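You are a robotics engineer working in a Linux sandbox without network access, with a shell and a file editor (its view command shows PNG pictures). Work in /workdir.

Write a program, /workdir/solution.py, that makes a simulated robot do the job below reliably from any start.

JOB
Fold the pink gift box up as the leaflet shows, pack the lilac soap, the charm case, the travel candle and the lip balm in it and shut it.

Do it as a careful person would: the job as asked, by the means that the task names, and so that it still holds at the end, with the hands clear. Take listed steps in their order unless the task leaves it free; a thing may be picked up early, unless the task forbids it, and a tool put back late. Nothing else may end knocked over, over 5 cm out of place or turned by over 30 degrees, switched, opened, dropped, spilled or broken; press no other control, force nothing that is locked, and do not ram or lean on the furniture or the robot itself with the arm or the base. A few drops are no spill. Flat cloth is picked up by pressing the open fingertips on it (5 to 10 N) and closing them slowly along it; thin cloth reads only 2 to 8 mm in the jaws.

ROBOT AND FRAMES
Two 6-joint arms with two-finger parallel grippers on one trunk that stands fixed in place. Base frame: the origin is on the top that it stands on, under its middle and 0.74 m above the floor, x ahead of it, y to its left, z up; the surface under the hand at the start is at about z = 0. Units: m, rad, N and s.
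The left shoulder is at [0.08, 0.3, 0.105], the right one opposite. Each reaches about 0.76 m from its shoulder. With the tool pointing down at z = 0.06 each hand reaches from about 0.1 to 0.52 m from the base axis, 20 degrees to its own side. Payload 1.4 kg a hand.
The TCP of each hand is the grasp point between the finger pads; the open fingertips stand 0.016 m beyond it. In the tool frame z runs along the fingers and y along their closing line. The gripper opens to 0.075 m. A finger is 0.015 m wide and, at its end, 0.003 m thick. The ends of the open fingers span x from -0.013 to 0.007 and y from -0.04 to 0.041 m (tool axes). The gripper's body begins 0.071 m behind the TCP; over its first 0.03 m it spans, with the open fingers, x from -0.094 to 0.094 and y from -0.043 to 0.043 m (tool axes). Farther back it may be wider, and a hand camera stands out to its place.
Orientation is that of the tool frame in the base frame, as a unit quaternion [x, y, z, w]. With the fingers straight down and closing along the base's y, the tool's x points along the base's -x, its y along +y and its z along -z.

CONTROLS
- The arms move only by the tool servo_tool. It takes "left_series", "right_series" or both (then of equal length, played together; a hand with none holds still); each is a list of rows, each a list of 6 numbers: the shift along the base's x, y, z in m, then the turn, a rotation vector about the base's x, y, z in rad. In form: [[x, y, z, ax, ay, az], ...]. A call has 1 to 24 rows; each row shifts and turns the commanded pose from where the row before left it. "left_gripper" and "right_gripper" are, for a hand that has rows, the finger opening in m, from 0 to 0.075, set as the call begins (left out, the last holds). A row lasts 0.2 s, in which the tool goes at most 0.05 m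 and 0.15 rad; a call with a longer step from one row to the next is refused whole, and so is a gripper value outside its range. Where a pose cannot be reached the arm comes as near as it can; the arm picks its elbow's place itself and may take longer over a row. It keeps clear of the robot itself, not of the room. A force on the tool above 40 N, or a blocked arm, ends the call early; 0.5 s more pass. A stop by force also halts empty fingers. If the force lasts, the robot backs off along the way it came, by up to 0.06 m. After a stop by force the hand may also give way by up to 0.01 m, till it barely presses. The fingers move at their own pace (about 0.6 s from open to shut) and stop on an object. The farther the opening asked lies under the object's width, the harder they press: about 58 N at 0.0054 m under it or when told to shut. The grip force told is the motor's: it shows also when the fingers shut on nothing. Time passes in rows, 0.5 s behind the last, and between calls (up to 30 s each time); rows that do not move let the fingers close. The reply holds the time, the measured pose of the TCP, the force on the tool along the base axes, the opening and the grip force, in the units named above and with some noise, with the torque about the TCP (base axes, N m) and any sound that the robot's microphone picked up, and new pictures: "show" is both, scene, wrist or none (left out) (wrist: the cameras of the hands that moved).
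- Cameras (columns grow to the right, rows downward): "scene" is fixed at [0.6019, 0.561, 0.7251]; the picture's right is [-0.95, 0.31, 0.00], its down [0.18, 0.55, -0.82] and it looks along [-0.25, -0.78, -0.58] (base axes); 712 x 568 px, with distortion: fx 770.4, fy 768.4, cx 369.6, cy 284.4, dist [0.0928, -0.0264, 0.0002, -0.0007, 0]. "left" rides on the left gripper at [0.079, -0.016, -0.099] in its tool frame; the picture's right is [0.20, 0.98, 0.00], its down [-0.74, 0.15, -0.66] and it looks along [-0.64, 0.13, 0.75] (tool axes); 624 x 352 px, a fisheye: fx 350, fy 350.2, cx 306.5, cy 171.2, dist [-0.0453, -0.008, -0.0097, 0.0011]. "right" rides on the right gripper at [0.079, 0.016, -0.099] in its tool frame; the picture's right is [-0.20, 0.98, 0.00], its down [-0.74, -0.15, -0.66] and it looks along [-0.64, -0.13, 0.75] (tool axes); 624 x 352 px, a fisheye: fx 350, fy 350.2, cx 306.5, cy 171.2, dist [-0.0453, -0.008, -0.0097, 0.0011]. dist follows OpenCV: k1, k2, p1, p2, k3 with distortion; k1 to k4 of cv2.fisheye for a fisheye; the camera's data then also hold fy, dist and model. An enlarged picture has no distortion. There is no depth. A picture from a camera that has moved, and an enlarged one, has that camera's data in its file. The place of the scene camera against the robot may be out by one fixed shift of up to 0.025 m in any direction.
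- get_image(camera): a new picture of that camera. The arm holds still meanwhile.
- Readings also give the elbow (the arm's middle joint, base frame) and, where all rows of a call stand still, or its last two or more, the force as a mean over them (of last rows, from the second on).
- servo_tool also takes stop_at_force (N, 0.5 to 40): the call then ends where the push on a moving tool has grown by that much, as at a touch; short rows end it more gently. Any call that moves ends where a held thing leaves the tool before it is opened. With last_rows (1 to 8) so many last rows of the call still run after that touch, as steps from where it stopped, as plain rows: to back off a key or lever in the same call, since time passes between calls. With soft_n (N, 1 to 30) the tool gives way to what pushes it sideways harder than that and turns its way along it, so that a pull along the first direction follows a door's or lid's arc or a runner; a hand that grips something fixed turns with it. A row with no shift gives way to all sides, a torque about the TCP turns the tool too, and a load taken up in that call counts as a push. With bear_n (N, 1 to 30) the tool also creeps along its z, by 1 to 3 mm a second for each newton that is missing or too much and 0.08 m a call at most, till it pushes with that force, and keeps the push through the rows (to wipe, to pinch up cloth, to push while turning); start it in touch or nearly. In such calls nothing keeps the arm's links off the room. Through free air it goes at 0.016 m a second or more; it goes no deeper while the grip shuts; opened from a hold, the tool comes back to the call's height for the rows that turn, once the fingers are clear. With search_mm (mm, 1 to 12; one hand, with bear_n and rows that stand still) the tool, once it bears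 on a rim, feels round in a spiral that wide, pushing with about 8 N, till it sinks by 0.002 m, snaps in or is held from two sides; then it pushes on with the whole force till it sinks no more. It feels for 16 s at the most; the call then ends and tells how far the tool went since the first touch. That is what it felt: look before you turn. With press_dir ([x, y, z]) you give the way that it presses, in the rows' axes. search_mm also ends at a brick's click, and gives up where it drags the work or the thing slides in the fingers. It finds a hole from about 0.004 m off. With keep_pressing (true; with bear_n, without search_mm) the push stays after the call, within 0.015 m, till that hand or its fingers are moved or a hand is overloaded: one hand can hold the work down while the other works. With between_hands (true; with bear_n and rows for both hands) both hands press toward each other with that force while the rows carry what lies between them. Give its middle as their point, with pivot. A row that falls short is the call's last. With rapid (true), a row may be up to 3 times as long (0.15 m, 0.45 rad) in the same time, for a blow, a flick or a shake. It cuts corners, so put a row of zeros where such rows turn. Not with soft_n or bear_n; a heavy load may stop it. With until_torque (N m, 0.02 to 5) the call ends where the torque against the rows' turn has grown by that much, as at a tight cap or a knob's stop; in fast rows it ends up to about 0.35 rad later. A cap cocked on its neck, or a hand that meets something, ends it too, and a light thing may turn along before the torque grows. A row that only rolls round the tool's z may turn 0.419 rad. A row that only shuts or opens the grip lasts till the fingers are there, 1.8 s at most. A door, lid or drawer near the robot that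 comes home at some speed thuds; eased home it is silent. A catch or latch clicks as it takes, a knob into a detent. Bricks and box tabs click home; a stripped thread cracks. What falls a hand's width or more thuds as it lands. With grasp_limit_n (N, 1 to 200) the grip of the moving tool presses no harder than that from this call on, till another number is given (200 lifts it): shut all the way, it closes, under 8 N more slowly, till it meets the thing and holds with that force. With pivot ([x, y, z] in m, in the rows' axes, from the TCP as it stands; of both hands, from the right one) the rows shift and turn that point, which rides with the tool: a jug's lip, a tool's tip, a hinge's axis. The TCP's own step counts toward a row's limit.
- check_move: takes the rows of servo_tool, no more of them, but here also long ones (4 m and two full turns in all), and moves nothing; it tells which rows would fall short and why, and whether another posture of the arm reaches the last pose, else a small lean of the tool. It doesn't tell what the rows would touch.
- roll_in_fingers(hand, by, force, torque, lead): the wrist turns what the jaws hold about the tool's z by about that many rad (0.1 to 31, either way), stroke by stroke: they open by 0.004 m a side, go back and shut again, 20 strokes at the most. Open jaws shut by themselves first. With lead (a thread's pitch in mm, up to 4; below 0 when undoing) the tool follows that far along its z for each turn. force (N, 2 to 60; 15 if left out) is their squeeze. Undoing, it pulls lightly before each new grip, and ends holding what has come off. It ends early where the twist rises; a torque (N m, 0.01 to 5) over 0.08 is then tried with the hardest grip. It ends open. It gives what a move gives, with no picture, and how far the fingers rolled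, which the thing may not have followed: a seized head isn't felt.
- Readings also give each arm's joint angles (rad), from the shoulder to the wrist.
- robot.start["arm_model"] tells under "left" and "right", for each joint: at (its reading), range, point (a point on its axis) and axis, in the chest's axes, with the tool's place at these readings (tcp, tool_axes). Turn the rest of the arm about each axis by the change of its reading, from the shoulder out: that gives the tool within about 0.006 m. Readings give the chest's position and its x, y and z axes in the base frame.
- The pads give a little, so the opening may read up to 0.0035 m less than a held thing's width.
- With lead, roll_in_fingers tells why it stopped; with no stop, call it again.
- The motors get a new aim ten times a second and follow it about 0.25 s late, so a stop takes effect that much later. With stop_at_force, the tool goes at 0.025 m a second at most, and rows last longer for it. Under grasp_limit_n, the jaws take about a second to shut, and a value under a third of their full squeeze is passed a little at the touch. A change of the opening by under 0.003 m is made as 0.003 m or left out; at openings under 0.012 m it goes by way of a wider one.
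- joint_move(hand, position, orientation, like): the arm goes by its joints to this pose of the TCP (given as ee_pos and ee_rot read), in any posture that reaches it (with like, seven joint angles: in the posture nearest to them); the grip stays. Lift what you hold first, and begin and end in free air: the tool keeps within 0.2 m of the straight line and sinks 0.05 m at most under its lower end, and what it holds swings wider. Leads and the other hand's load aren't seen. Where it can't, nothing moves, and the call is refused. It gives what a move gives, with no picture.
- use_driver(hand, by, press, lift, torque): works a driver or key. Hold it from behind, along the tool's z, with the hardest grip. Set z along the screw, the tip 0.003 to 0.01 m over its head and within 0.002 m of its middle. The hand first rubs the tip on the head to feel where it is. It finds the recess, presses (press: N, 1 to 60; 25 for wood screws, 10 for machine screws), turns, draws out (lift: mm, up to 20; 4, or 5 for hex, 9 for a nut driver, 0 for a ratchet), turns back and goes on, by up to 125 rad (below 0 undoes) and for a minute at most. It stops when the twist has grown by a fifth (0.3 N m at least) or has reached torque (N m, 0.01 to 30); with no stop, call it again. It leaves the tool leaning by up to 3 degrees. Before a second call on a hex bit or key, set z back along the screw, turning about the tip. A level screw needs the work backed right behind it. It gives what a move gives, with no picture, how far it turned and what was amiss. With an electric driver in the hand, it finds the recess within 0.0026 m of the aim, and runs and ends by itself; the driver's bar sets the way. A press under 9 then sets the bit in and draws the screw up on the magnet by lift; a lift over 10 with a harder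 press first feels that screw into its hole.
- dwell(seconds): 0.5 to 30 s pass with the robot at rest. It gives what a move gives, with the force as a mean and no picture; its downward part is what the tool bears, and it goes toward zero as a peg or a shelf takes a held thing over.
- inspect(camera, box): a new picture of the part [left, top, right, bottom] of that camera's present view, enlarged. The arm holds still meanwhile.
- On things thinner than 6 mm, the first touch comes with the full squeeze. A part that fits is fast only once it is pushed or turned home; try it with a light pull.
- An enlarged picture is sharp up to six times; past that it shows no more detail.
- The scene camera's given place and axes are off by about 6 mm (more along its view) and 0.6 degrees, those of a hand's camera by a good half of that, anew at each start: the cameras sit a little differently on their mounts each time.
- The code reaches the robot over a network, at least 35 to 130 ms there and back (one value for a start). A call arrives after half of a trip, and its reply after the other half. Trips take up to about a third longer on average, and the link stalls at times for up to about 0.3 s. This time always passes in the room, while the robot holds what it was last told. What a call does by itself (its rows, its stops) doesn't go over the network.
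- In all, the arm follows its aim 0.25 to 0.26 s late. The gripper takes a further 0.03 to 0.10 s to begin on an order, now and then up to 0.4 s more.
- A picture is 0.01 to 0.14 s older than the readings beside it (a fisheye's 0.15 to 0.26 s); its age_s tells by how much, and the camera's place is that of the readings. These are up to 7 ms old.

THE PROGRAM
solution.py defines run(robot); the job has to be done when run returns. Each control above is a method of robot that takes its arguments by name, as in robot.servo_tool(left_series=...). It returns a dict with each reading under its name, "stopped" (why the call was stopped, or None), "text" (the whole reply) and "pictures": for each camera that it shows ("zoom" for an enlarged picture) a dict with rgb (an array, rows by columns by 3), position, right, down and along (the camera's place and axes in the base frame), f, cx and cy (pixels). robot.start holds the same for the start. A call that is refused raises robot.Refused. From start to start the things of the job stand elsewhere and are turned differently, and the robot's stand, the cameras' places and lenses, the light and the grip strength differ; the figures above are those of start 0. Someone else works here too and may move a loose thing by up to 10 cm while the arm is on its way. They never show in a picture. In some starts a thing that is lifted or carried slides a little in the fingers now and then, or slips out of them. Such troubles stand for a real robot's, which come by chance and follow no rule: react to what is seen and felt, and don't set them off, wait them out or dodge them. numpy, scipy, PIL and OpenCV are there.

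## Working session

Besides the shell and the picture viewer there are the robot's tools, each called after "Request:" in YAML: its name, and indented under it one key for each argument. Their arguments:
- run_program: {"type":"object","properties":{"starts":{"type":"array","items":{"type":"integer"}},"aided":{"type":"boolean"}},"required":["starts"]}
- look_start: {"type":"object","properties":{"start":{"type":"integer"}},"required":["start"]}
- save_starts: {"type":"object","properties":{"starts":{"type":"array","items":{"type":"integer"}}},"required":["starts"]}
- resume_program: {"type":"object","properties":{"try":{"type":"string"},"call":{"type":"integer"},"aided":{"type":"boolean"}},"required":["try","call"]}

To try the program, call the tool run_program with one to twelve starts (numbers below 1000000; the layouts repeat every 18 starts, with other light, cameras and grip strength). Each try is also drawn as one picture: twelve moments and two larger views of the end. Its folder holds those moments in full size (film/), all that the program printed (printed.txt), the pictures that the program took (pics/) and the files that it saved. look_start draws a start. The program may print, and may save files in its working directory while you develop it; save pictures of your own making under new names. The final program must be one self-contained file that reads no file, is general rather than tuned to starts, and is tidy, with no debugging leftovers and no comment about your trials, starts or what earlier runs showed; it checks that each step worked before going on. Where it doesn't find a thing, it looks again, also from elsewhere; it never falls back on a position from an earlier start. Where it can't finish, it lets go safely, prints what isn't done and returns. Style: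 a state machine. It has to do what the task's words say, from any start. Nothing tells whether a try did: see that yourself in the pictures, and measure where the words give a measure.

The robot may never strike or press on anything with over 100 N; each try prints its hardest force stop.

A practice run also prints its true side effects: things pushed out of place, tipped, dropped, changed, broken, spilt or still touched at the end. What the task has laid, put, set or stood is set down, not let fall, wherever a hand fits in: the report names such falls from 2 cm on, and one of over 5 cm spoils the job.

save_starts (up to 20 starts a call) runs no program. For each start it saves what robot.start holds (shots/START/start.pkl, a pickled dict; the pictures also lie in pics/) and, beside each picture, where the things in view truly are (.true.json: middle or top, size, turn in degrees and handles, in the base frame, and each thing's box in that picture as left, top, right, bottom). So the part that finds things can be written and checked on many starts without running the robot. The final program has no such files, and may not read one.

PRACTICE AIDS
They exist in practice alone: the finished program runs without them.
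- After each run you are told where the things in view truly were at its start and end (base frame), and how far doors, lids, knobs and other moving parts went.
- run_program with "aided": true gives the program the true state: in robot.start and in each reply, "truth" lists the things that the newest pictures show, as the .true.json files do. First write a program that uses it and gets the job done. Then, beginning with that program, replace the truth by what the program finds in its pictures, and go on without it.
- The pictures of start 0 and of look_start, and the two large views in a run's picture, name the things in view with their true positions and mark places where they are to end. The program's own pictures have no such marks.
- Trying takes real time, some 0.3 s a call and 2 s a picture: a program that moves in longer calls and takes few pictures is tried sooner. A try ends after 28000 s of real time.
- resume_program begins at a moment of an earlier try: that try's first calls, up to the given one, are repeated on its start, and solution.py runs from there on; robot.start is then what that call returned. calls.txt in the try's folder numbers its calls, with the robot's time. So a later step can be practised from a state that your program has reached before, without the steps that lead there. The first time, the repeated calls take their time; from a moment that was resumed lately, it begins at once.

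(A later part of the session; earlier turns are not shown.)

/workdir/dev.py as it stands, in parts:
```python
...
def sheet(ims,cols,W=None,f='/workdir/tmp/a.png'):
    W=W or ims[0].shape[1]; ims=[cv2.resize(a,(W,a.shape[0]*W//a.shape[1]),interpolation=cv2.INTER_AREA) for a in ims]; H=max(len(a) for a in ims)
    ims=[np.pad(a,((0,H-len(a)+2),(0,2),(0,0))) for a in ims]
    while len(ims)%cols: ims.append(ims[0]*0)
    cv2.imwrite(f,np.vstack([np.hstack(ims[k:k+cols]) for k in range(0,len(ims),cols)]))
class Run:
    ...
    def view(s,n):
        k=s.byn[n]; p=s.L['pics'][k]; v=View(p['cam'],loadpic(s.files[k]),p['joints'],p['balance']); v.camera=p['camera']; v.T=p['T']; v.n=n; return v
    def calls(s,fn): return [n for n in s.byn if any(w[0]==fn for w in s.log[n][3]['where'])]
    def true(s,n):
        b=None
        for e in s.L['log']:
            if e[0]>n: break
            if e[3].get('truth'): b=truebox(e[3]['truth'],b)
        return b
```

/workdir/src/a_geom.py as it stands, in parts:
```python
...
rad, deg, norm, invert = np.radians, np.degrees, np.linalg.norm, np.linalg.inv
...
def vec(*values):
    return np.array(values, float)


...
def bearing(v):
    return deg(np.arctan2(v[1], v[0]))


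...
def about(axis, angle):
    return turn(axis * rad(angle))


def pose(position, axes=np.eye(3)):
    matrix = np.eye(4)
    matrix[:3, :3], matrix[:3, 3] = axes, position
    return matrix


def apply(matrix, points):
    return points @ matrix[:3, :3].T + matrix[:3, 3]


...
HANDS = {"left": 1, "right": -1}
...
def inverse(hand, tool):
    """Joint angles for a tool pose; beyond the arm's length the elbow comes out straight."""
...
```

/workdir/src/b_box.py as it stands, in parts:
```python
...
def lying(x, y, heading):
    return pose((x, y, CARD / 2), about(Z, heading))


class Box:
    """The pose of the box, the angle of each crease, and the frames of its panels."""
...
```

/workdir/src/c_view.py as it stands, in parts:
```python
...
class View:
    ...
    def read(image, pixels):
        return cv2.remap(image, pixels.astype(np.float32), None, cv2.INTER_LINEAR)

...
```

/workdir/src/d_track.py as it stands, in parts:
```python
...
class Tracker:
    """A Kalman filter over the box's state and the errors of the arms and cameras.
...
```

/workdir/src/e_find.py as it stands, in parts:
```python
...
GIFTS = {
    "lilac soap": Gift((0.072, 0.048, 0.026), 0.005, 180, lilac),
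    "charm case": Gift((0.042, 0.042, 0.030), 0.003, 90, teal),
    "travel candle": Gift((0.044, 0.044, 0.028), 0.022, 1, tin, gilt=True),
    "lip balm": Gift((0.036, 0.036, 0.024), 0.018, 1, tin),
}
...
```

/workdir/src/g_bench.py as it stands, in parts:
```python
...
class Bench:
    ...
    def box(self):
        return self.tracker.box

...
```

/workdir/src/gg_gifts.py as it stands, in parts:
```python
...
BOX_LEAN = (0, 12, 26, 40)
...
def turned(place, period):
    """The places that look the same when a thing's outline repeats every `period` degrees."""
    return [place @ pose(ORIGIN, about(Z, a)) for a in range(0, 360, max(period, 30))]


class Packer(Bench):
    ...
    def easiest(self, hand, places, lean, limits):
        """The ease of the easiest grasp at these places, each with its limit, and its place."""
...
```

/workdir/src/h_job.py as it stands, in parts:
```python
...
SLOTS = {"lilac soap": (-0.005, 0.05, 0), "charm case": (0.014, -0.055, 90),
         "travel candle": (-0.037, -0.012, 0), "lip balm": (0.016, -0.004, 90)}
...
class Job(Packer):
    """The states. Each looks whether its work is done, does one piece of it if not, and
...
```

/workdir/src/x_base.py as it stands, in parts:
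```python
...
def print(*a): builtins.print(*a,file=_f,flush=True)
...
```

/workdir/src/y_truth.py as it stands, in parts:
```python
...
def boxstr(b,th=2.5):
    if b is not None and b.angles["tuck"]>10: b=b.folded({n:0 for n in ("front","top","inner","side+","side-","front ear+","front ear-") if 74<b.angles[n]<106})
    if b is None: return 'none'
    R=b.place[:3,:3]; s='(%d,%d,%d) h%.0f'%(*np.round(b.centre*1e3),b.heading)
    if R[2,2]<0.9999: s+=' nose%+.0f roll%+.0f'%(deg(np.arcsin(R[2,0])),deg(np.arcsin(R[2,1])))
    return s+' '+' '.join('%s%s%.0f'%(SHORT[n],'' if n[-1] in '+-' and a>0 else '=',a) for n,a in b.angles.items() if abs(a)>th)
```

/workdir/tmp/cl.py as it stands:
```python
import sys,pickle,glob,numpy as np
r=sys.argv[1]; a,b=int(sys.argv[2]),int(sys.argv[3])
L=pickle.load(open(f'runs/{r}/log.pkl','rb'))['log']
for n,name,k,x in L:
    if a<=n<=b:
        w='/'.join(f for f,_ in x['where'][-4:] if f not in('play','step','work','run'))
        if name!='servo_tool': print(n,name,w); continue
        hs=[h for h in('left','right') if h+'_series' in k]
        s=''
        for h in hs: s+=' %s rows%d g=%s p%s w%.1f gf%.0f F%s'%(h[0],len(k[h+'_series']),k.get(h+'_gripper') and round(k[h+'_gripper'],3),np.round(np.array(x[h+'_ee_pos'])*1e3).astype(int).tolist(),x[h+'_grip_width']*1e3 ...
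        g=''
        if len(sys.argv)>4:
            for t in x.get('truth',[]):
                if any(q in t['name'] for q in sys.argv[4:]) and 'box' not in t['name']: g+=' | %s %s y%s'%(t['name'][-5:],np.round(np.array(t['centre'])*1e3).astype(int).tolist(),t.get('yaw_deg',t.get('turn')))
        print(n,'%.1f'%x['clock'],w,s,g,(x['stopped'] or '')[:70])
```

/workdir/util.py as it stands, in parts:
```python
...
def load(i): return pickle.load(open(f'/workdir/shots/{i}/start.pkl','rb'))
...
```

```bash
cd /workdir && cat dev.py; cat tmp/u3.py; cat src/d_track.py
```

```text
import glob,json,pickle,sys,copy,os
sys.path.insert(0,'/workdir')
for f in sorted(glob.glob('/workdir/src/[a-h]*_*.py')): exec(compile(open(f).read(),f,'exec'))
from util import loadpic
exec(open('/workdir/src/y_truth.py').read())
def draw(view,box,match=None,s=2,col=(255,255,0),im=None):
    if im is None: im=cv2.resize(np.ascontiguousarray(np.asarray(view.lens['rgb'])[:,:,::-1]),None,fx=s,fy=s,interpolation=cv2.INTER_CUBIC)
    for n,F in (box.frames.items() if box else ()):
        o=PANELS[n].outline; P=apply(F,np.concatenate([np.linspace(a,b,int(norm(a-b)/0.004)+2) for a,b in zip(o,np.roll(o,-1,0))]))
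        P=P+F[:3,2]*CARD/2*np.sign((view.eye-F[:3,3])@F[:3,2])
        for p in view.project(P)[~box.hides(view.eye,P)]: cv2.circle(im,(int((p[0]+.5)*s),int((p[1]+.5)*s)),1,col,-1)
    if match is not None:
        for p in match[3]: cv2.circle(im,(int((p[0]+.5)*s),int((p[1]+.5)*s)),1,(0,0,255),-1)
    return im
def sheet(ims,cols,W=None,f='/workdir/tmp/a.png'):
    W=W or ims[0].shape[1]; ims=[cv2.resize(a,(W,a.shape[0]*W//a.shape[1]),interpolation=cv2.INTER_AREA) for a in ims]; H=max(len(a) for a in ims)
    ims=[np.pad(a,((0,H-len(a)+2),(0,2),(0,0))) for a in ims]
    while len(ims)%cols: ims.append(ims[0]*0)
    cv2.imwrite(f,np.vstack([np.hstack(ims[k:k+cols]) for k in range(0,len(ims),cols)]))
class Run:
    def __init__(s,r):
        s.d=sorted(glob.glob('/workdir/runs/'+r+'*'))[0]; s.L=pickle.load(open(s.d+'/log.pkl','rb'))
        s.files=[x[:-4] for x in sorted(glob.glob(s.d+'/pics/*.png'),key=lambda s:int(s.split('/')[-1].split('_')[0])) if '/000_' not in x]
        s.files=s.files[len(s.files)-sum(e[1] in("get_image","inspect") for e in s.L["log"]):]
        s.byn={p['n']:k for k,p in s.L['pics'].items()}; s.log={e[0]:e for e in s.L['log']}
    def view(s,n):
        k=s.byn[n]; p=s.L['pics'][k]; v=View(p['cam'],loadpic(s.files[k]),p['joints'],p['balance']); v.camera=p['camera']; v.T=p['T']; v.n=n; return v
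    def calls(s,fn): return [n for n in s.byn if any(w[0]==fn for w in s.log[n][3]['where'])]
    def true(s,n):
        b=None
        for e in s.L['log']:
            if e[0]>n: break
            if e[3].get('truth'): b=truebox(e[3]['truth'],b)
        return b
exec(open('/workdir/dev.py').read())
for r in sys.argv[1:]:
    R=Run(r); print(r)
    for n in R.calls('sight'):
        v=R.view(n); S=pickle.loads([s for k,s in R.L['snaps'] if k<=n][-1]); t=Tracker(); t.errors=S['errors']
        if S['state']!='pack': continue
        T=t.tool(v.name,v.joints); w=[x[0] for x in R.log[n][3]['where']]; B=Box(*S['box']); tb=R.true(n)
        name=[g for g in GIFTS if g not in S['packed']][0]; g=GIFTS[name]; held=R.log[n-1][3][v.name+'_grip_width']<0.06
        lev=max(0,v.T[name]['centre'][2]-g.height/2)
        s=[(round(m,2),(apply(invert(T),p[:3,3])*1e3).round().tolist(),(apply(invert(B.place),p[:3,3])*1e3)[:2].round().tolist()) for m,p in g.sightings(v,lev,0.15) if norm(p[:3,3]-T[:3,3])<0.12]
        print(n,v.name[0],name[:5],'hover' if 'hover' in w else 'held' if held else 'after','tool/box',(apply(invert(B.place),T[:3,3])*1e3).round(),'true/box',(apply(invert(tb.place),vec(*v.T[name]['centre']))*1e3).round(),'zx',T[:3,2].round(2),s)
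# ---------------------------------------------------------------- tracking

def six(shift, angle):
    return np.r_[[shift] * 3, [rad(angle)] * 3]


class Tracker:
    """A Kalman filter over the box's state and the errors of the arms and cameras.

    Each arm has offsets of its joints, of its foot and of its camera's mount. Each picture has
    a small error of its own as well.
    """

    SLOTS = {"left": slice(0, 18), "right": slice(18, 36), "scene": slice(36, 42)}
    PICTURE, PLACE, FOLDS = slice(42, 48), slice(48, 54), slice(54, 68)

    def __init__(self):
        arm = np.r_[rad(vec(0.7, 1, 2, 2, 2, 3)), six(0.002, 0.3), six(0.002, 0.25)]
        self.errors = np.zeros(48)
        self.spread = np.diag(np.r_[arm, arm, six(0.012, 0.5), np.ones(26)] ** 2)
        self.box, self.loose, self.locked = Box(lying(0.25, 0, 0)), set(), {}

    def foot(self, hand):
        return motion(self.errors[self.SLOTS[hand]][6:12], shoulder(hand))

    def tool(self, hand, joints):
        """Where the tool truly is at these joint readings."""
        return self.foot(hand) @ forward(hand, joints + self.errors[self.SLOTS[hand]][:6])[0]

    def joints(self, hand, tool):
        """The joint readings at which the tool truly has this pose."""
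        return inverse(hand, invert(self.foot(hand)) @ tool) - self.errors[self.SLOTS[hand]][:6]

    def correct(self, view):
        """Sets the view's true camera pose; gives the camera's twist for each error."""
        slot, columns = self.SLOTS[view.name], np.zeros((6, 48))
        errors = self.errors[slot]
        if view.name == "scene":
            view.camera = motion(errors, view.given[:3, 3]) @ view.given
            columns[:, slot] = twists(np.eye(3), view.eye)
        else:
            hand, tool = view.name, self.tool(view.name, view.joints)
            mount = invert(forward(hand, view.joints)[0]) @ view.given
            view.camera = tool @ motion(errors[12:], HAND_CAMERA) @ mount
            columns[:, slot] = np.hstack([forward(hand, view.joints + errors[:6])[1],
                                          twists(np.eye(3), shoulder(hand)),
                                          twists(tool[:3, :3], view.eye)])
        columns[:, self.PICTURE] = twists(np.eye(3), view.eye)
        view.camera = motion(self.errors[self.PICTURE], view.eye) @ view.camera
        return columns

    def forget(self, slot, deviations):
        self.spread[slot, :] = self.spread[:, slot] = 0
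        self.spread[slot, slot] = np.diag(np.square(deviations))

    def expect(self, box, loose=()):
        """Starts anew from where the box ought to be; the `loose` creases are in doubt."""
        self.box, self.loose = box.folded(self.locked), self.loose | set(loose)
        self.forget(self.PLACE, vec(0.03, 0.03, 0.0004, 0.004, 0.004, 0.3))
        self.forget(self.FOLDS, rad([
            15 if name in self.loose else 5 if angle > 5 and name not in self.locked else 0.7
            for name, angle in box.angles.items()]))

    def locate(self, views):
        """Looks for the box all over the table."""
        boxes = [self.search(views, self.box.placed(lying(0.25, 0, heading)), 0.42, 45)
                 for heading in (0, 90, 180, 270)]
        self.expect(max(boxes, key=lambda box: sum(view.agreement(view.probes(box, 0.014))
                                                   for view in views)))

    def observe(self, views, span, swing):
        """Finds the box in pictures; gives the best share of its edges that one of them shows."""
        seen = self.search(views, self.box, span, swing)
        for name in [name for name in CREASES if name in self.loose]:
            seen = self.sweep(views, seen, name)
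        self.box, self.loose = seen.placed(self.box.place), set()
        if norm(difference(self.box.place, seen.place) * six(1, 8)) > 0.06:
            self.expect(seen)
        return max([self.fit(view, self.search([view], self.box.placed(seen.place), 0.035, 8))
                    for view in views])

    @staticmethod
    def search(views, box, span, swing):
        """The box, slid by up to `span` and turned by up to `swing` to where it agrees best."""
        for gap, angle in ((0.018, 8), (0.009, 3), (0.004, 1.5)):
            shifts = np.arange(-np.ceil(span / gap), np.ceil(span / gap) + 1) * gap
            shifts = np.stack(np.meshgrid(shifts, shifts, 0), -1).reshape(-1, 3)
            probes = [view.probes(box, gap)[:, ::round(gap / 0.0045)] for view in views]
            best = []
            for k in np.arange(-np.ceil(swing / angle), np.ceil(swing / angle) + 1):
                turned = motion(np.r_[ORIGIN, rad(k * angle) * Z], box.corners().mean(0))
                scores = sum(view.agreement(apply(turned, pairs) + shifts[:, None, None])
                             for view, pairs in zip(views, probes))
                scores = scores - 20 * norm(shifts, axis=1) - 0.01 * abs(k) * angle
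                best.append((scores.max(), pose(shifts[scores.argmax()]) @ turned))
            box = box.placed(max(best, key=lambda b: b[0])[1] @ box.place)
            span, swing = 1.3 * gap, 1.3 * angle
        return box

    @staticmethod
    def sweep(views, box, name):
        """The box with one crease at the angle at which it agrees best."""
        def score(trial):
            return (sum(view.agreement(view.probes(trial, 0.003))
                        + len(view.match_rim(trial, 3)[0]) for view in views)
                    - 0.15 * abs(trial.angles[name] - box.angles[name]))

        return max([box] + [box.folded({name: angle}) for angle in range(0, 101, 5)], key=score)

    def shift_state(self, box, errors, change):
        self.errors = errors + change[:48]
        self.box = Box(motion(change[self.PLACE], box.centre) @ box.place,
                       zip(CREASES, list(box.angles.values()) + deg(change[self.FOLDS])))

    def fit(self, view, seen):
        """Fits the box's edges to a picture, from where it was seen; gives the share found."""
        self.forget(self.PICTURE, six(0.0012, 0.25))
        box, errors, change = self.box, self.errors, np.zeros(68)
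        self.box, change[self.PLACE] = seen, difference(box.place, seen.place)
        prior = weight = invert(self.spread)
        for reach in (18, 12, 8, 5, 4, 3):
            columns = self.correct(view)
            match = view.match_rim(self.box, reach)
            if len(match[0]) < 25:
                self.box, self.errors = box, errors
                self.correct(view)
                return 0.0
            miss, slope = view.rim_error(self.box, match)
            points, axes = np.moveaxis([self.box.hinge(name) for name in CREASES], 1, 0)
            creases = np.hstack([np.cross(points, axes), axes]).T
            rows = np.hstack([-slope @ columns, slope @ twists(np.eye(3), self.box.centre),
                              slope @ creases * RIM_HANGS[match[0]]])
            miss = miss - rows @ change
            for _ in range(5):
                trust = 1 / (1 + ((miss + rows @ change) * 4 / reach) ** 2) / (reach / 3) ** 2
                weight = prior + rows.T @ (rows * trust[:, None])
                change = np.linalg.solve(weight, -rows.T @ (trust * miss))
            self.shift_state(box, errors, change)
        self.correct(view)
        self.errors[self.PICTURE] = 0
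        self.spread = invert(weight)
        return len(match[0]) / len(match[4])
```

```bash
cd /workdir && cat src/c_view.py src/y_truth.py && python3 - <<'E'
exec(open('/workdir/dev.py').read())
R=Run('068_start5'); v=R.view(399); print(v.T['lilac soap'])
E
```

```text
# ---------------------------------------------------------------- pictures

TABLE_TINT = vec(0.93, 1.0, 0.86)


class View:
    """A picture with its camera, and the colour classes that the searches use."""

    def __init__(self, name, picture, joints=None, balance=None):
        self.name, self.lens, self.joints = name, picture, joints
        self.given = pose(picture["position"],
                          np.array([picture["right"], picture["down"], picture["along"]]).T)
        self.camera = self.given
        rgb = cv2.GaussianBlur(np.asarray(picture["rgb"], np.float32), (0, 0), 0.8) + 2
        self.height, self.width = rgb.shape[:2]
        ratio = rgb / rgb[..., 1:2]
        green = ((ratio[..., 0] < 0.99) & (ratio[..., 0] > 0.8) & (ratio[..., 2] < 0.97)
                 & (rgb[..., 1] > 70))
        self.balance = np.ones(3) if balance is None else balance
        if green.mean() > 0.05:
            self.balance = TABLE_TINT / np.median(ratio[green], 0)
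        self.rgb = rgb * self.balance.astype(np.float32)
        r, g, b = np.moveaxis(self.rgb, 2, 0)
        self.light = (r + g + b) / 3
        self.red, self.blue = np.log(r / g), np.log(b / g)
        self.pink = self.red - np.abs(self.blue - 0.02)
        self.blush = r - g - np.abs(b - 1.02 * g)
        self.table = (self.red < 0) & (self.red > -0.25) & (self.blue < -0.05) & (self.light > 40)
        self.table_light = np.median(self.light[self.table]) if self.table.any() else 255
        self.card = (1 * (self.pink > 0.17) - (self.pink < -0.08)) * (self.light > 40)

    @property
    def eye(self):
        return self.camera[:3, 3]

    def project(self, points):
        x, y, z = np.moveaxis((points - self.eye) @ self.camera[:3, :3], -1, 0)
        model, k = self.lens.get("model"), self.lens.get("dist")
        if model == "fisheye":
            r = np.hypot(x, y) + 1e-9
            t = np.minimum(np.arctan2(r, z), 1.35)
            scale = t * np.polyval([k[3], k[2], k[1], k[0], 1], t * t) / r
            x, y = x * scale, y * scale
        else:
            x, y = x / np.maximum(z, 1e-3), y / np.maximum(z, 1e-3)
            if model:
                r2 = np.minimum(x * x + y * y, 1.0)
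                scale = np.polyval([k[4], k[1], k[0], 1], r2)
                x, y = (x * scale + 2 * k[2] * x * y + k[3] * (r2 + 2 * x * x),
                        y * scale + 2 * k[3] * x * y + k[2] * (r2 + 2 * y * y))
        return np.stack([self.lens["f"] * x + self.lens["cx"],
                         self.lens.get("fy", self.lens["f"]) * y + self.lens["cy"]], -1)

    def ground(self, pixel, height):
        """The point at a height that shows at a pixel."""
        ray = self.camera[:3, 2].copy()
        for _ in range(12):
            ray += self.camera[:3, :2] @ (pixel - self.project(self.eye + ray)) / self.lens["f"]
        return self.eye + ray * (height - self.eye[2]) / min(ray[2], -1e-3)

    def inside(self, pixels, border=2):
        return np.all((pixels > border) & (pixels < vec(self.width, self.height) - 1 - border), -1)

    @staticmethod
    def read(image, pixels):
        return cv2.remap(image, pixels.astype(np.float32), None, cv2.INTER_LINEAR)

    def astride(self, box, gap):
        """For each rim point, the step that passes its edge by `gap` as the camera sees it."""
        points, outward, normal = box.rim()
        step = np.cross(points - self.eye, np.cross(outward, normal))
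        return points, step * (gap * np.sign(np.sum(step * outward, 1)) / norm(step, axis=1))[:, None]

    def probes(self, box, gap):
        """Pairs of points just inside and just outside the box's silhouette."""
        points, step = self.astride(box, gap)
        keep = box.covers(self.eye, points - step) & ~box.covers(self.eye, points + step)
        return np.stack([points - step, points + step])[:, keep]

    def agreement(self, probes):
        """How many probe pairs straddle an end of the card, less those that contradict it."""
        pixels = self.project(probes)
        columns, rows = np.moveaxis(pixels.round().astype(int), -1, 0)
        seen = self.card[rows % self.height, columns % self.width] * self.inside(pixels)
        inner, outer = seen[..., 0, :], seen[..., 1, :]
        return np.sum(1.0 * (inner - outer == 2) - 0.7 * (inner < 0) - 0.7 * (outer > 0), -1)

    def match_rim(self, box, reach):
        """Pairs the box's edges with the ends of pink found within `reach` pixels of them.

        Gives the rim indices, the side of the card that faces the camera, the edges' normals
        and the pixels found, and then the indices of all rim points that ought to show.
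        """
        points, outward, normal = box.rim()
        sight = self.eye - points
        facing = np.sum(sight * normal, 1) / norm(sight, axis=1)
        face = np.sign(facing)[:, None] * CARD / 2
        near = points + face * normal
        pixels = self.project(near)
        along = self.project(near + 0.001 * np.cross(outward, normal)) - pixels
        out = along[:, ::-1] * (1, -1) / (norm(along, axis=1)[:, None] + 1e-9)
        spread = np.sum((self.project(near + 0.001 * outward) - pixels) * out, 1)
        out *= np.sign(spread)[:, None]
        cut = np.sum((self.project(points - face * normal) - pixels) * out, 1) * RIM_CUT
        backed = box.covers(self.eye, sum(self.astride(box, 0.005)))
        due = np.flatnonzero(self.inside(pixels, 5) & (np.abs(facing) > 0.12)
                             & (~backed | (cut > 1)) & ~box.hides(self.eye, near))
        if not len(due):
            return due, face[due], out[due], pixels[due], due
        pixels, out, cut = pixels[due, None], out[due, None], cut[due, None, None]
        steps = np.arange(-reach, reach + 0.1, 0.5 if reach < 12 else 1.0)
        line = pixels + out * steps[None, :, None]
        before, beyond = line - 2.5 * out, line + (3 + np.maximum(cut, 0)) * out
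        fall = self.read(self.blush, line - out) - self.read(self.blush, line + out)
        ground = self.read(self.pink, beyond)
        good = ((self.read(self.pink, before) > 0.17)
                & (fall > 0.22 * self.read(self.blush, before))
                & (fall >= np.roll(fall, 1, 1)) & (fall > np.roll(fall, -1, 1))
                & ((ground < -0.07) | ((ground > 0.17) & (cut[..., 0] > 1)))
                & (self.read(self.light, beyond) > 0.5 * self.read(self.light, before))
                & self.inside(before) & self.inside(beyond))
        good[:, [0, -1]] = False
        rows = np.flatnonzero(good.any(1))
        best = np.argmin(np.where(good, np.abs(steps), np.inf), 1)[rows]
        low, mid, high = (fall[rows, best + k] for k in (-1, 0, 1))
        shift = (steps[1] - steps[0]) * 0.5 * (low - high) / (low - 2 * mid + high)
        out = out[rows, 0]
        return due[rows], face[due[rows]], out, line[rows, best] + shift[:, None] * out, due

    def rim_error(self, box, match):
        """How many pixels each paired edge is off, and how that changes as the edge moves."""
        index, face, out, found, _ = match
        points, _, normal = box.rim()[:, index]
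        points = points + face * normal
        pixels = self.project(points)
        slope = np.stack([np.sum((self.project(points + 1e-4 * axis) - pixels) * out, 1)
                          for axis in (X, Y, Z)], 1) / 1e-4
        return np.sum((pixels - found) * out, 1), np.hstack([slope, np.cross(points, slope)])


np.set_printoptions(precision=4,suppress=True,linewidth=190)
NAMES={'front wall':'front','wall top':'top','inner wall':'inner','back wall':'back','lid':'lid','lid flap':'tuck'}
for _a,_t in (('right','+'),('left','-')): NAMES.update({_a+' side':'side'+_t,_a+' front ear':'front ear'+_t,_a+' back ear':'back ear'+_t,_a+' lid wing':'wing'+_t})
SHORT={n:(''.join(w[0] for w in n.split())+n[-1] if n[-1] in '+-' else n[:2]) for n in CREASES}
def truebox(things,old=None):
    T={t['name'].replace('pink gift box ',''):t for t in things}
    ang={**(old.angles if old else {}),**{NAMES[n]:x['now'] for n,x in T.items() if n in NAMES}}
    m=Box(np.eye(4),ang); A=[];B=[]
    for n,x in T.items():
        if n in NAMES:
            c=PANELS[NAMES[n]].parent; ok=True
            while c!='base': ok&=c in [NAMES[k] for k in T if k in NAMES]; c=PANELS[c].parent
            if ok:
                p,ax=m.hinge(NAMES[n]); A+=[p+ax*.04,p-ax*.04]; B+=[x['pivot']+vec(*x['axis'])*.04,x['pivot']-vec(*x['axis'])*.04]
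    if len(A)<4:
        t=T.get('pink gift box')
        return Box(lying(*t['centre'][:2],t['yaw']-90),ang) if t else old and old.folded(ang)
    A=np.array(A);B=np.array(B); R=Rotation.align_vectors(B-B.mean(0),A-A.mean(0))[0].as_matrix(); c=B.mean(0)-R@A.mean(0)
    for child,par in (('lid','back'),('lid flap','lid'),('wall top','front')):
        if child in T and par not in [NAMES[k] for k in T if k in NAMES]:
            p=apply(invert(Box(pose(c,R),ang).frames[PANELS[par].parent]),vec(*T[child]['pivot']))-PANELS[par].hinge
            ang[par]=deg(np.arctan2(p[2],p@PANELS[par].outward))
    if R[2,2]>0.99993 and c[2]<0.0028: return Box(lying(c[0],c[1],bearing(R[:,0])),ang)
    return Box(pose(c,R),ang)
def boxstr(b,th=2.5):
    if b is not None and b.angles["tuck"]>10: b=b.folded({n:0 for n in ("front","top","inner","side+","side-","front ear+","front ear-") if 74<b.angles[n]<106})
    if b is None: return 'none'
    R=b.place[:3,:3]; s='(%d,%d,%d) h%.0f'%(*np.round(b.centre*1e3),b.heading)
    if R[2,2]<0.9999: s+=' nose%+.0f roll%+.0f'%(deg(np.arcsin(R[2,0])),deg(np.arcsin(R[2,1])))
    return s+' '+' '.join('%s%s%.0f'%(SHORT[n],'' if n[-1] in '+-' and a>0 else '=',a) for n,a in b.angles.items() if abs(a)>th)
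{'name': 'lilac soap', 'centre': [0.231, 0.079, 0.05], 'size': [0.048, 0.072, 0.026], 'yaw': -177.0, 'tilt': 0, 'foot_top_z': [0.036, 0.063]}
```

```bash
cd /workdir && cat > tmp/w1.py <<'E'
exec(open('/workdir/dev.py').read())
# per carry: true gift pose in the (tracked) tool frame after grip / after ferry
ims=[]
for r in sys.argv[1:]:
    R=Run(r); print(r)
    for n in R.calls('sight'):
        w=[x[0] for x in R.log[n][3]['where']]; h=R.L['pics'][R.byn[n]]['cam']
        if 'hover' in w or R.log[n-1][3][h+'_grip_width']>0.06: continue
        v=R.view(n); S=pickle.loads([s for k,s in R.L['snaps'] if k<=n][-1]); t=Tracker(); t.errors=S['errors']
        k0=[k for k,s in R.L['snaps'] if k<=n][-1]
        off=Box(*S['box']).place@invert(R.true(k0).place)
        def tool(k):
            x=R.log[k][3]; return t.tool(h,inverse(h,pose(x[h+'_ee_pos'],Rotation.from_quat(x[h+'_ee_rot']).as_matrix())))
        T=tool(n-1); name=min(v.T,key=lambda g:norm(vec(*v.T[g]['centre'])-T[:3,3]))
        def rel(k):
            for x in R.log[k][3].get('truth',[]):
                if x['name']==name:
                    T=tool(k); A=about(Z,bearing(T[:,1])+90); d=A.T@(apply(off,vec(*x['centre']))-T[:3,3]); return '%4d %3d %3d t%d'%(*(d*1e3).round(),x['tilt'])
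            return '      ?      '
        kg=max(k for k in range(n-12,n) if R.log[k][2].get(h+'_gripper')==0)
        print(n,S['state'][:4],h[0],name[:5],'lean%3d'%deg(np.arccos(-T[2,2])),'from',(tool(kg)[:2,3]*100).round(),'| before',rel(kg-1),'| grip',rel(kg),'| ferried',rel(n-1))
        if S['state']=='pack': im=np.ascontiguousarray(np.asarray(v.lens['rgb'])[60:,130:530,::-1]); cv2.putText(im,'%s %d'%(r[-2:],n),(5,25),0,0.9,(0,255,255),2); ims.append(im)
sheet(ims[:24],6,260)
E
python3 tmp/w1.py 068_start{1/,3,5,8,9,11,13,14} 2>&1 | cut -c1-140
```

```text
Traceback (most recent call last):
  File "/workdir/tmp/w1.py", line 5, in <module>
    R=Run(r); print(r)
  File "<string>", line 22, in __init__
NotADirectoryError: [Errno 20] Not a directory: '/workdir/runs/068_start1/calls.txt/log.pkl'
```

```bash
cd /workdir && python3 tmp/w1.py 068_start{1,3,5,8,9,11,13,14} 2>&1 | cut -c1-140
```

```text
068_start1
29 clea r trave lean 11 from [18. -5.] | before    1  -5  -9 t0 | grip    1  -3  -9 t0 | ferried    2  -4  -8 t1
45 clea r lip b lean 12 from [28. -8.] | before    1  -6 -11 t0 | grip    1  -4 -11 t0 | ferried    3  -6 -10 t1
360 pack r lilac lean 11 from [  5. -53.] | before  -10   0 -10 t0 | grip  -10  -1 -10 t0 | ferried   -4  -2  -7 t0
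383 pack r charm lean 26 from [ 27. -53.] | before   -9   3  -9 t0 | grip  -10   3  -8 t0 | ferried   -4   4  -6 t1
405 pack r trave lean 12 from [ 17. -56.] | before   -2   3 -12 t0 | grip   -2   4 -11 t0 | ferried    5  -1  -6 t1
429 pack r lip b lean 25 from [ 25. -65.] | before    1   1 -15 t0 | grip    1   1 -15 t0 | ferried    7   2  -6 t1
068_start3
31 clea l lilac lean 11 from [ 15. -15.] | before  -14   2 -10 t0 | grip  -15   3  -9 t0 | ferried  -15   2  -5 t1
47 clea r charm lean 24 from [26. -9.] | before    0  -6  -7 t0 | grip    1  -6  -6 t0 | ferried   -4   8  -4 t3
64 clea l trave lean 11 from [19. 44.] | before   -9   5  -9 t0 | grip   -9   5  -8 t0 | ferried  -11   2 -10 t1
82 clea l lip b lean 11 from [29. 37.] | before  -11   8 -10 t0 | grip  -12   5 -10 t0 | ferried  -12   3 -11 t0
398 pack l lilac lean 11 from [22. 54.] | before   -7  -4  -7 t0 | grip   -8  -4  -7 t0 | ferried  -11   1  -5 t0
421 pack r charm lean 24 from [ 23. -49.] | before    2   6  -7 t0 | grip    2   4  -7 t0 | ferried    2   4  -6 t1
442 pack r charm lean 24 from [ 22. -50.] | before    4   4  -7 t0 | grip    4   3  -6 t0 | ferried    4   3  -6 t1
466 pack r charm lean 39 from [ 23. -49.] | before   -9  -6  -6 t0 | grip   -8  -3  -6 t0 | ferried   -7   2  -8 t1
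489 pack l trave lean 11 from [28. 63.] | before    3   0  -7 t0 | grip    3  -3  -7 t0 | ferried   -1   0  -6 t1
512 pack l lip b lean 11 from [31. 48.] | before    0  -2  -9 t0 | grip    1  -3  -9 t0 | ferried    0   0  -9 t1
068_start5
31 clea l lilac lean 11 from [20.  1.] | before    0  -6 -12 t0 | grip    0  -6 -12 t0 | ferried   -8   3 -12 t4
49 clea r charm lean 11 from [ 1. 13.] | before    7   3 -17 t0 | grip    8  10 -16 t0 | ferried    7  10 -11 t1
66 clea l trave lean 11 from [23. 44.] | before   -2   8  -8 t0 | grip   -3   9  -8 t1 | ferried   -8   4 -12 t1
84 clea l charm lean 11 from [29. -1.] | before   -1   0 -11 t0 | grip   -1   4 -11 t0 | ferried    0   8  -8 t1
399 pack l lilac lean 11 from [18. 55.] | before   -2  -1  -9 t0 | grip   -2  -1  -9 t0 | ferried    3   1 -28 t0
439 pack l charm lean 12 from [13. 65.] | before    8   0  -9 t0 | grip    8   0  -8 t0 | ferried    6   1  -3 t0
461 pack l trave lean 11 from [24. 66.] | before    6   2  -8 t0 | grip    7   0  -8 t0 | ferried    5   0  -6 t1
485 pack l trave lean  0 from [28.  5.] | before    2  -2  -9 t0 | grip    1  -2  -9 t0 | ferried    2   2  -9 t0
507 pack l lip b lean 12 from [29. 54.] | before    4  -1  -8 t0 | grip    3   1  -7 t0 | ferried    3   1  -6 t1
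068_start8
27 clea r trave lean 12 from [  5. -12.] | before    7  -4 -11 t0 | grip    8   1 -11 t0 | ferried    7  -5 -11 t0
46 clea r lip b lean 11 from [19.  0.] | before   10  -6 -13 t0 | grip   10   0 -13 t0 | ferried   14  -5 -13 t0
359 pack r lilac lean 12 from [ 15. -52.] | before   -4   3  -9 t0 | grip   -4   1  -9 t0 | ferried   -3   1  -7 t1
384 pack r charm lean 26 from [ 37. -59.] | before    5   1 -10 t0 | grip    7   6 -10 t0 | ferried    3   3  -4 t1
406 pack l charm lean  0 from [31.  9.] | before    0   1  -9 t0 | grip   -1   1  -6 t0 | ferried   -2   2  -7 t1
427 pack r trave lean 11 from [ 25. -54.] | before    2   2 -11 t0 | grip    2   3 -11 t0 | ferried    5   2  -6 t0
451 pack l trave lean  0 from [28.  3.] | before    0   0 -11 t2 | grip    1  -1 -11 t2 | ferried   -2   0 -11 t2
474 pack r lip b lean 25 from [ 18. -62.] | before    3  -3 -13 t0 | grip    3  -1 -13 t0 | ferried    4   1  -7 t1
068_start9
27 clea r trave lean 25 from [36. 10.] | before    0  -6  -8 t0 | grip    1  -1  -8 t0 | ferried    4  -3  -6 t1
44 clea r lip b lean 11 from [26. -1.] | before    2  -5 -12 t0 | grip    3  -3 -12 t0 | ferried    3  -5 -10 t1
365 pack r lilac lean 11 from [  4. -49.] | before   -5   0  -9 t0 | grip   -5   2  -9 t0 | ferried   -5   2 -13 t1
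410 pack r charm lean 25 from [ 38. -20.] | before   -8   1  -8 t0 | grip   -9   4  -7 t2 | ferried  -10   4  -7 t2
434 pack l charm lean  0 from [32. 10.] | before   -5   0 -11 t0 | grip   -5   0 -11 t0 | ferried   -6   0 -12 t1
457 pack r trave lean 11 from [ 22. -54.] | before   -1   1  -6 t0 | grip   -1   0  -6 t1 | ferried    0   0  -4 t0
483 pack r lip b lean 25 from [ 32. -54.] | before    1   0  -5 t0 | grip    1   3  -5 t1 | ferried   -1   2  -5 t1
520 pack l lilac lean  0 from [23. 11.] | before   -2  -2 -10 t0 | grip   -2  -2 -10 t0 | ferried   -2  -2 -10 t1
068_start11
27 clea l lilac lean 11 from [31. 12.] | before   -5  -3  -9 t0 | grip   -4  -3  -9 t0 | ferried   -5   0 -11 t1
45 clea l charm lean 11 from [16.  3.] | before    3  -3  -8 t0 | grip    2  -3  -8 t0 | ferried    3   1 -10 t2
363 pack l lilac lean 11 from [21. 55.] | before   -2   0  -9 t0 | grip   -2   0  -9 t0 | ferried   -2   0  -5 t1
386 pack l charm lean 11 from [14. 62.] | before    6  -2  -7 t0 | grip    5  -1  -7 t0 | ferried    3  -1  -4 t1
407 pack l trave lean 11 from [36. 55.] | before    4   1  -7 t0 | grip    4   1  -7 t0 | ferried    5  -1  -6 t0
430 pack l trave lean  0 from [28.  6.] | before    1   0 -10 t0 | grip    1   0 -10 t0 | ferried    0   1 -11 t1
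453 pack l lip b lean 11 from [ 4. 55.] | before    3  -2  -9 t0 | grip    4  -1  -8 t0 | ferried    4   0  -6 t2
068_start13
27 clea r charm lean  0 from [ 15. -43.] | before   -8   4  -8 t0 | grip   -9   2  -8 t0 | ferried   -3  -6  -9 t3
47 clea r trave lean 11 from [18. -1.] | before  -12  -3  -9 t0 | grip  -11  -3  -9 t0 | ferried   -8  -8  -8 t1
63 clea r lip b lean 11 from [33.  2.] | before  -10  -8 -11 t0 | grip  -12  -8  -9 t0 | ferried  -12  -2  -6 t0
391 pack r lilac lean 11 from [ 27. -49.] | before   -7   0 -10 t0 | grip   -7   3  -9 t0 | ferried   -6   0  -8 t1
416 pack r charm lean 25 from [ 21. -57.] | before   -9  -1  -7 t0 | grip  -10   0  -7 t0 | ferried   -2   4  -4 t0
440 pack r trave lean 12 from [ 31. -59.] | before    0   7  -8 t0 | grip    1   8  -8 t0 | ferried    3  -1  -2 t2
465 pack r lip b lean 25 from [ 11. -57.] | before   -5  -1 -11 t0 | grip   -6   1 -11 t0 | ferried    3   4  -7 t0
068_start14
28 clea r trave lean 11 from [16. -5.] | before   -1   1  -9 t0 | grip   -1  -3  -9 t0 | ferried    3  -2 -21 t2
47 clea r lip b lean 12 from [ 37. -10.] | before    4  -1 -10 t0 | grip    4  -1 -10 t1 | ferried    4  -2 -27 t1
```

View /workdir/tmp/a.png

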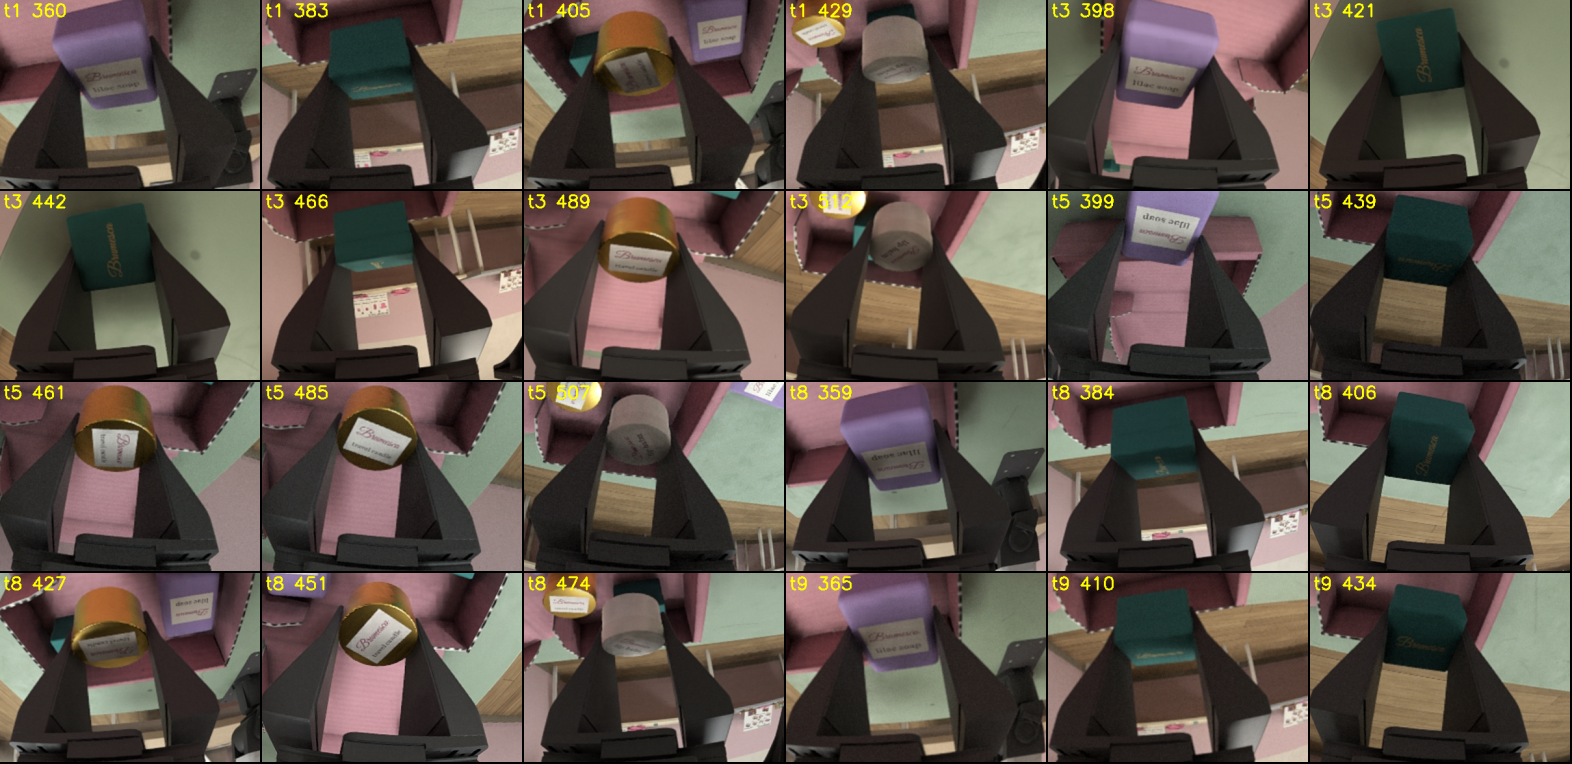

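```bash
cd /workdir
python3 - <<'E'
exec(open('/workdir/dev.py').read())
for d in sorted(glob.glob('runs/06[2568]_*')):
    L=pickle.load(open(d+'/log.pkl','rb'))['log']
    for n,name,k,x in L:
        if name=='servo_tool' and x.get('stopped') and any(f in('carry','let_go') for f,_ in x['where']): print(d[5:],n,[f for f,_ in x['where']][-4:-1],x['stopped'][:110])
class Fake:
    def dwell(s,**k): return pickle.load(open('shots/0/start.pkl','rb'))
for r in ('1','3','5','8','9','11','13'):
    R=Run('068_start'+r); S=[pickle.loads(s) for k,s in R.L['snaps']]; S=[s for s in S if s['state']=='pack'][2]
    j=Job(Fake()); j.tracker.errors=S['errors']; j.tracker.box=Box(*S['box']); j.arms.bounds=S['bounds']
    print(r,boxstr(j.box)[:18],deg(S['errors'][18:24]).round(1),deg(S['errors'][0:6]).round(1))
    for h in HANDS:
        print('   ',h[0],*[n[:4]+' '+str([int(100*j.easiest(h,turned(j.box.place@lying(*SLOTS[n]),180),l,[1,1])[0]) for l in BOX_LEAN]) for n in GIFTS])
E
```

```text
068_start14 52 ['carry', 'set_down', 'grip'] stopped in row 1 (right hand): the force on the tool passed its limit at 40 N (the readings are from after the
068_start8 495 ['carry', 'carry', 'grip'] stopped in row 1 (right hand): the force on the tool passed its limit at 40 N (the readings are from after the
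068_start8 512 ['carry', 'carry', 'grip'] stopped in row 1 (left hand): the force on the tool passed its limit at 40 N (the readings are from after the 
1 (266,83,1) h94 ba= [ 0.8 -0.4  1.  -4.7  1.5  3.3] [ 1.1  0.1 -0.4  1.9  0.3  2.2]
    l lila [40, 57, 52, 37] char [35, 53, 70, 70] trav [33, 54, 75, 71] lip  [39, 52, 62, 41]
    r lila [4, 34, 68, 86] char [-17, 0, 34, 57] trav [3, 31, 61, 88] lip  [-8, 13, 36, 49]
3 (263,81,2) h97 ba= [ 0.8 -0.1  0.6  0.5 -1.9  2.9] [ 0.2 -0.1  0.9  1.  -0.8  0.7]
    l lila [38, 56, 54, 35] char [34, 51, 66, 75] trav [31, 53, 75, 72] lip  [38, 50, 58, 42]
    r lila [15, 44, 76, 86] char [-20, 12, 46, 70] trav [13, 40, 69, 92] lip  [0, 24, 48, 46]
5 (242,-33,2) h110 b [-0.   0.4  0.8  2.2  1.2 -0.7] [ 0.8  0.1  0.4  4.3 -2.5 -3.6]
    l lila [24, 55, 74, 66] char [31, 39, 42, 38] trav [9, 47, 86, 88] lip  [35, 38, 35, 25]
    r lila [41, 53, 62, 65] char [25, 50, 79, 61] trav [38, 49, 55, 54] lip  [34, 54, 59, 36]
8 (267,84,1) h94 ba= [ 0.5 -0.6  0.4  0.1 -1.2  2.7] [ 0.9  0.1  0.3  0.8 -3.   2. ]
    l lila [38, 55, 56, 40] char [33, 52, 69, 73] trav [31, 52, 73, 73] lip  [38, 51, 61, 49]
    r lila [13, 43, 77, 85] char [-16, 9, 43, 66] trav [12, 40, 70, 96] lip  [-3, 22, 44, 52]
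9 (267,84,2) h94 ba= [ 0.6  0.4  0.5 -2.2  2.4 -1.6] [ 0.4 -0.2  0.7  2.   2.4 -0.7]
    l lila [41, 57, 59, 46] char [36, 55, 72, 73] trav [34, 55, 75, 72] lip  [40, 54, 64, 46]
    r lila [8, 39, 72, 86] char [-9, 4, 38, 61] trav [7, 35, 66, 92] lip  [0, 17, 40, 53]
11 (266,82,1) h96 ba= [ 0.5  0.   0.9 -1.7  2.1 -1.2] [ 1.2 -0.1  0.8  3.  -1.2 -1.9]
    l lila [42, 59, 61, 45] char [37, 55, 71, 74] trav [35, 56, 78, 72] lip  [41, 54, 63, 42]
    r lila [10, 40, 73, 88] char [-12, 6, 41, 66] trav [9, 36, 65, 90] lip  [-2, 20, 43, 54]
13 (269,79,2) h95 ba= [ 0.5 -0.5  0.8 -0.7 -1.4  2.1] [-0.4 -0.1 -0.   0.4  1.3 -0.7]
    l lila [37, 55, 58, 42] char [32, 51, 68, 75] trav [30, 52, 73, 73] lip  [37, 50, 61, 49]
    r lila [12, 42, 74, 86] char [-17, 9, 42, 66] trav [11, 38, 68, 92] lip  [-3, 21, 44, 50]
```

```bash
cd /workdir && cat src/a_geom.py | sed -n 1,160p
```

```text
"""Folds the pink gift box, packs the four gifts into it and shuts it."""
from collections import Counter

import cv2
import numpy as np
from scipy.spatial.transform import Rotation

# ---------------------------------------------------------------- geometry
# Poses are 4 x 4 matrices. Angles are in degrees, except for the arms' joints.

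rad, deg, norm, invert = np.radians, np.degrees, np.linalg.norm, np.linalg.inv
X, Y, Z = np.eye(3)
ORIGIN = np.zeros(3)


class Trouble(Exception):
    """A step did not go as intended."""


def vec(*values):
    return np.array(values, float)


def unit(v):
    return v / norm(v)


def wrap(angle):
    return (angle + 180.0) % 360.0 - 180.0


def bearing(v):
    return deg(np.arctan2(v[1], v[0]))


def turn(vector):
    return cv2.Rodrigues(np.asarray(vector, float))[0]


def about(axis, angle):
    return turn(axis * rad(angle))


def pose(position, axes=np.eye(3)):
    matrix = np.eye(4)
    matrix[:3, :3], matrix[:3, 3] = axes, position
    return matrix


def apply(matrix, points):
    return points @ matrix[:3, :3].T + matrix[:3, 3]


def motion(six, centre):
    """The pose change for a shift and a rotation vector about a centre."""
    axes = turn(six[3:])
    return pose(centre - axes @ centre + six[:3], axes)


def twists(axes, centre):
    """Shifts along three axes and turns about them at a centre, as columns about the origin."""
    return np.block([[axes, np.cross(centre, axes.T).T], [np.zeros((3, 3)), axes]])


def difference(a, b):
    """The shift and rotation vector that lead from pose a to pose b."""
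    return np.r_[b[:3, 3] - a[:3, 3], Rotation.from_matrix(b[:3, :3] @ a[:3, :3].T).as_rotvec()]


def blend(a, b, share):
    return motion(share * difference(a, b), a[:3, 3]) @ a


def shares(amount):
    """Even fractions up to 1, as many as the amount rounded up."""
    count = max(1, int(np.ceil(amount)))
    return np.arange(1, count + 1) / count


def tool_axes(along, camera_side, lean=0.0):
    """Fingers along one direction, the camera toward another, the hand leaning toward it."""
    z = unit(along)
    x = unit(camera_side - z * (z @ camera_side))
    return np.stack([x, np.cross(z, x), z], 1) @ about(Y, -lean)


# ---------------------------------------------------------------- arm model

HANDS = {"left": 1, "right": -1}
OTHER = {"left": "right", "right": "left"}
JOINT_LOW = vec(-2.58, -1.536, 0.035, -1.536, -1.536, -2.059)
JOINT_HIGH = vec(2.58, 2.059, 3.054, 1.536, 1.536, 2.059)
JOINT_STIFFNESS = vec(80, 80, 80, 10, 10, 10)
FLANGE = np.array([[0, 0, 1], [0, 1, 0], [-1, 0, 0.0]])
HAND_CAMERA = vec(0.079, 0, -0.099)
HAND_BALLS = np.array(
    [(-0.039, 0, -0.098, 0.072), (-0.052, 0, -0.164, 0.06), (0.071, 0, -0.114, 0.04)]
    + [(x, s * y, z, radius) for s in (1, -1) for x, y, z, radius in (
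        (-0.076, 0.048, -0.06, 0.028), (0.002, 0.049, -0.051, 0.024), (0, 0.04, 0.016, 0.008))])
TIP = 0.016
OPEN = 0.075


def shoulder(hand):
    return vec(0.06, 0.3 * HANDS[hand], 0.105)


def forward(hand, q):
    """The tool's pose for six joint angles, and the joints' twists about the origin."""
    links = [(Z, (0.02, 0, 0)), (Y, (0, 0, 0.264)), (Y, (0.245, 0, 0.06)),
             (Y, (0.074, 0, 0)), (Z, (0, 0, 0)), (X, (0.1663, 0, -0.044))]
    point, axes, joints = shoulder(hand), np.eye(3), []
    for (axis, link), angle in zip(links, q - vec(0, 0, np.pi / 2, 0, 0, 0)):
        joints.append((point, axes @ axis))
        axes = axes @ turn(axis * angle)
        point = point + axes @ link
    points, spins = (np.array(a) for a in zip(*joints))
    return pose(point, axes @ FLANGE), np.hstack([np.cross(points, spins), spins]).T


def inverse(hand, tool):
    """Joint angles for a tool pose; beyond the arm's length the elbow comes out straight."""
    wrist = apply(tool, vec(-0.044, 0, -0.1663)) - shoulder(hand)
    swing = np.arctan2(wrist[1], wrist[0])
    m = turn(-swing * Z) @ tool[:3, :3] @ FLANGE.T
    pitch = (np.arctan2(-m[2, 0], m[0, 0]) + 1.5) % (2 * np.pi) - 1.5
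    r = np.hypot(wrist[0], wrist[1]) - 0.02 - 0.074 * np.cos(pitch)
    z = wrist[2] + 0.074 * np.sin(pitch)
    upper, fore = 0.264, np.hypot(0.245, 0.06)
    bend = np.arccos(np.clip((r * r + z * z - upper**2 - fore**2) / (2 * upper * fore), -1, 1))
    lift = np.arctan2(r, z) - np.arctan2(fore * np.sin(bend), upper + fore * np.cos(bend))
    elbow = bend + np.arctan2(0.06, 0.245)
    return vec(swing, lift, elbow, pitch - lift - elbow + np.pi / 2,
               np.arcsin(np.clip(m[1, 0], -1, 1)), np.arctan2(-m[1, 2], m[1, 1]))


def slack(q):
    """How far the joints are from their ends and from a straight elbow."""
    return min(np.min(q - JOINT_LOW), np.min(JOINT_HIGH - q), q[2] - 0.5)


def room(hand, q, bounds=(-1, 1)):
    """How far the hand is from the mast, its own arm, what stands behind, and two bounds in y."""
    foot = shoulder(hand) * (1, 1, 0)
    top = shoulder(hand) + turn(q[0] * Z) @ (0.02 * X)
    elbow = top + turn(q[0] * Z) @ turn(q[1] * Y) @ (0.264 * Z)
    balls = apply(forward(hand, q)[0], HAND_BALLS[:, :3])
    posts = [(0.042 * X, vec(-0.167, 0, 0.45), 0.017), (ORIGIN, 0.006 * Z, 0.057),
             (foot - 0.063 * Y, foot + 0.063 * Y, 0.061), (top, elbow, 0.04)]
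    gaps = [norm(np.linspace(start, end, 16)[:, None] - balls, axis=2) - radius
            for start, end, radius in posts]
    gaps += [balls @ vec(0.87, 0, 0.5) + 0.035, balls[:, 1] - bounds[0], bounds[1] - balls[:, 1]]
    return (np.vstack(gaps) - HAND_BALLS[:, 3]).min()


def fingertip(point, axes, offset=0.0):
    """The tool pose that has a fingertip, so far along the closing line, at a point."""
    return pose(point - axes @ vec(0, offset, TIP), axes)
```

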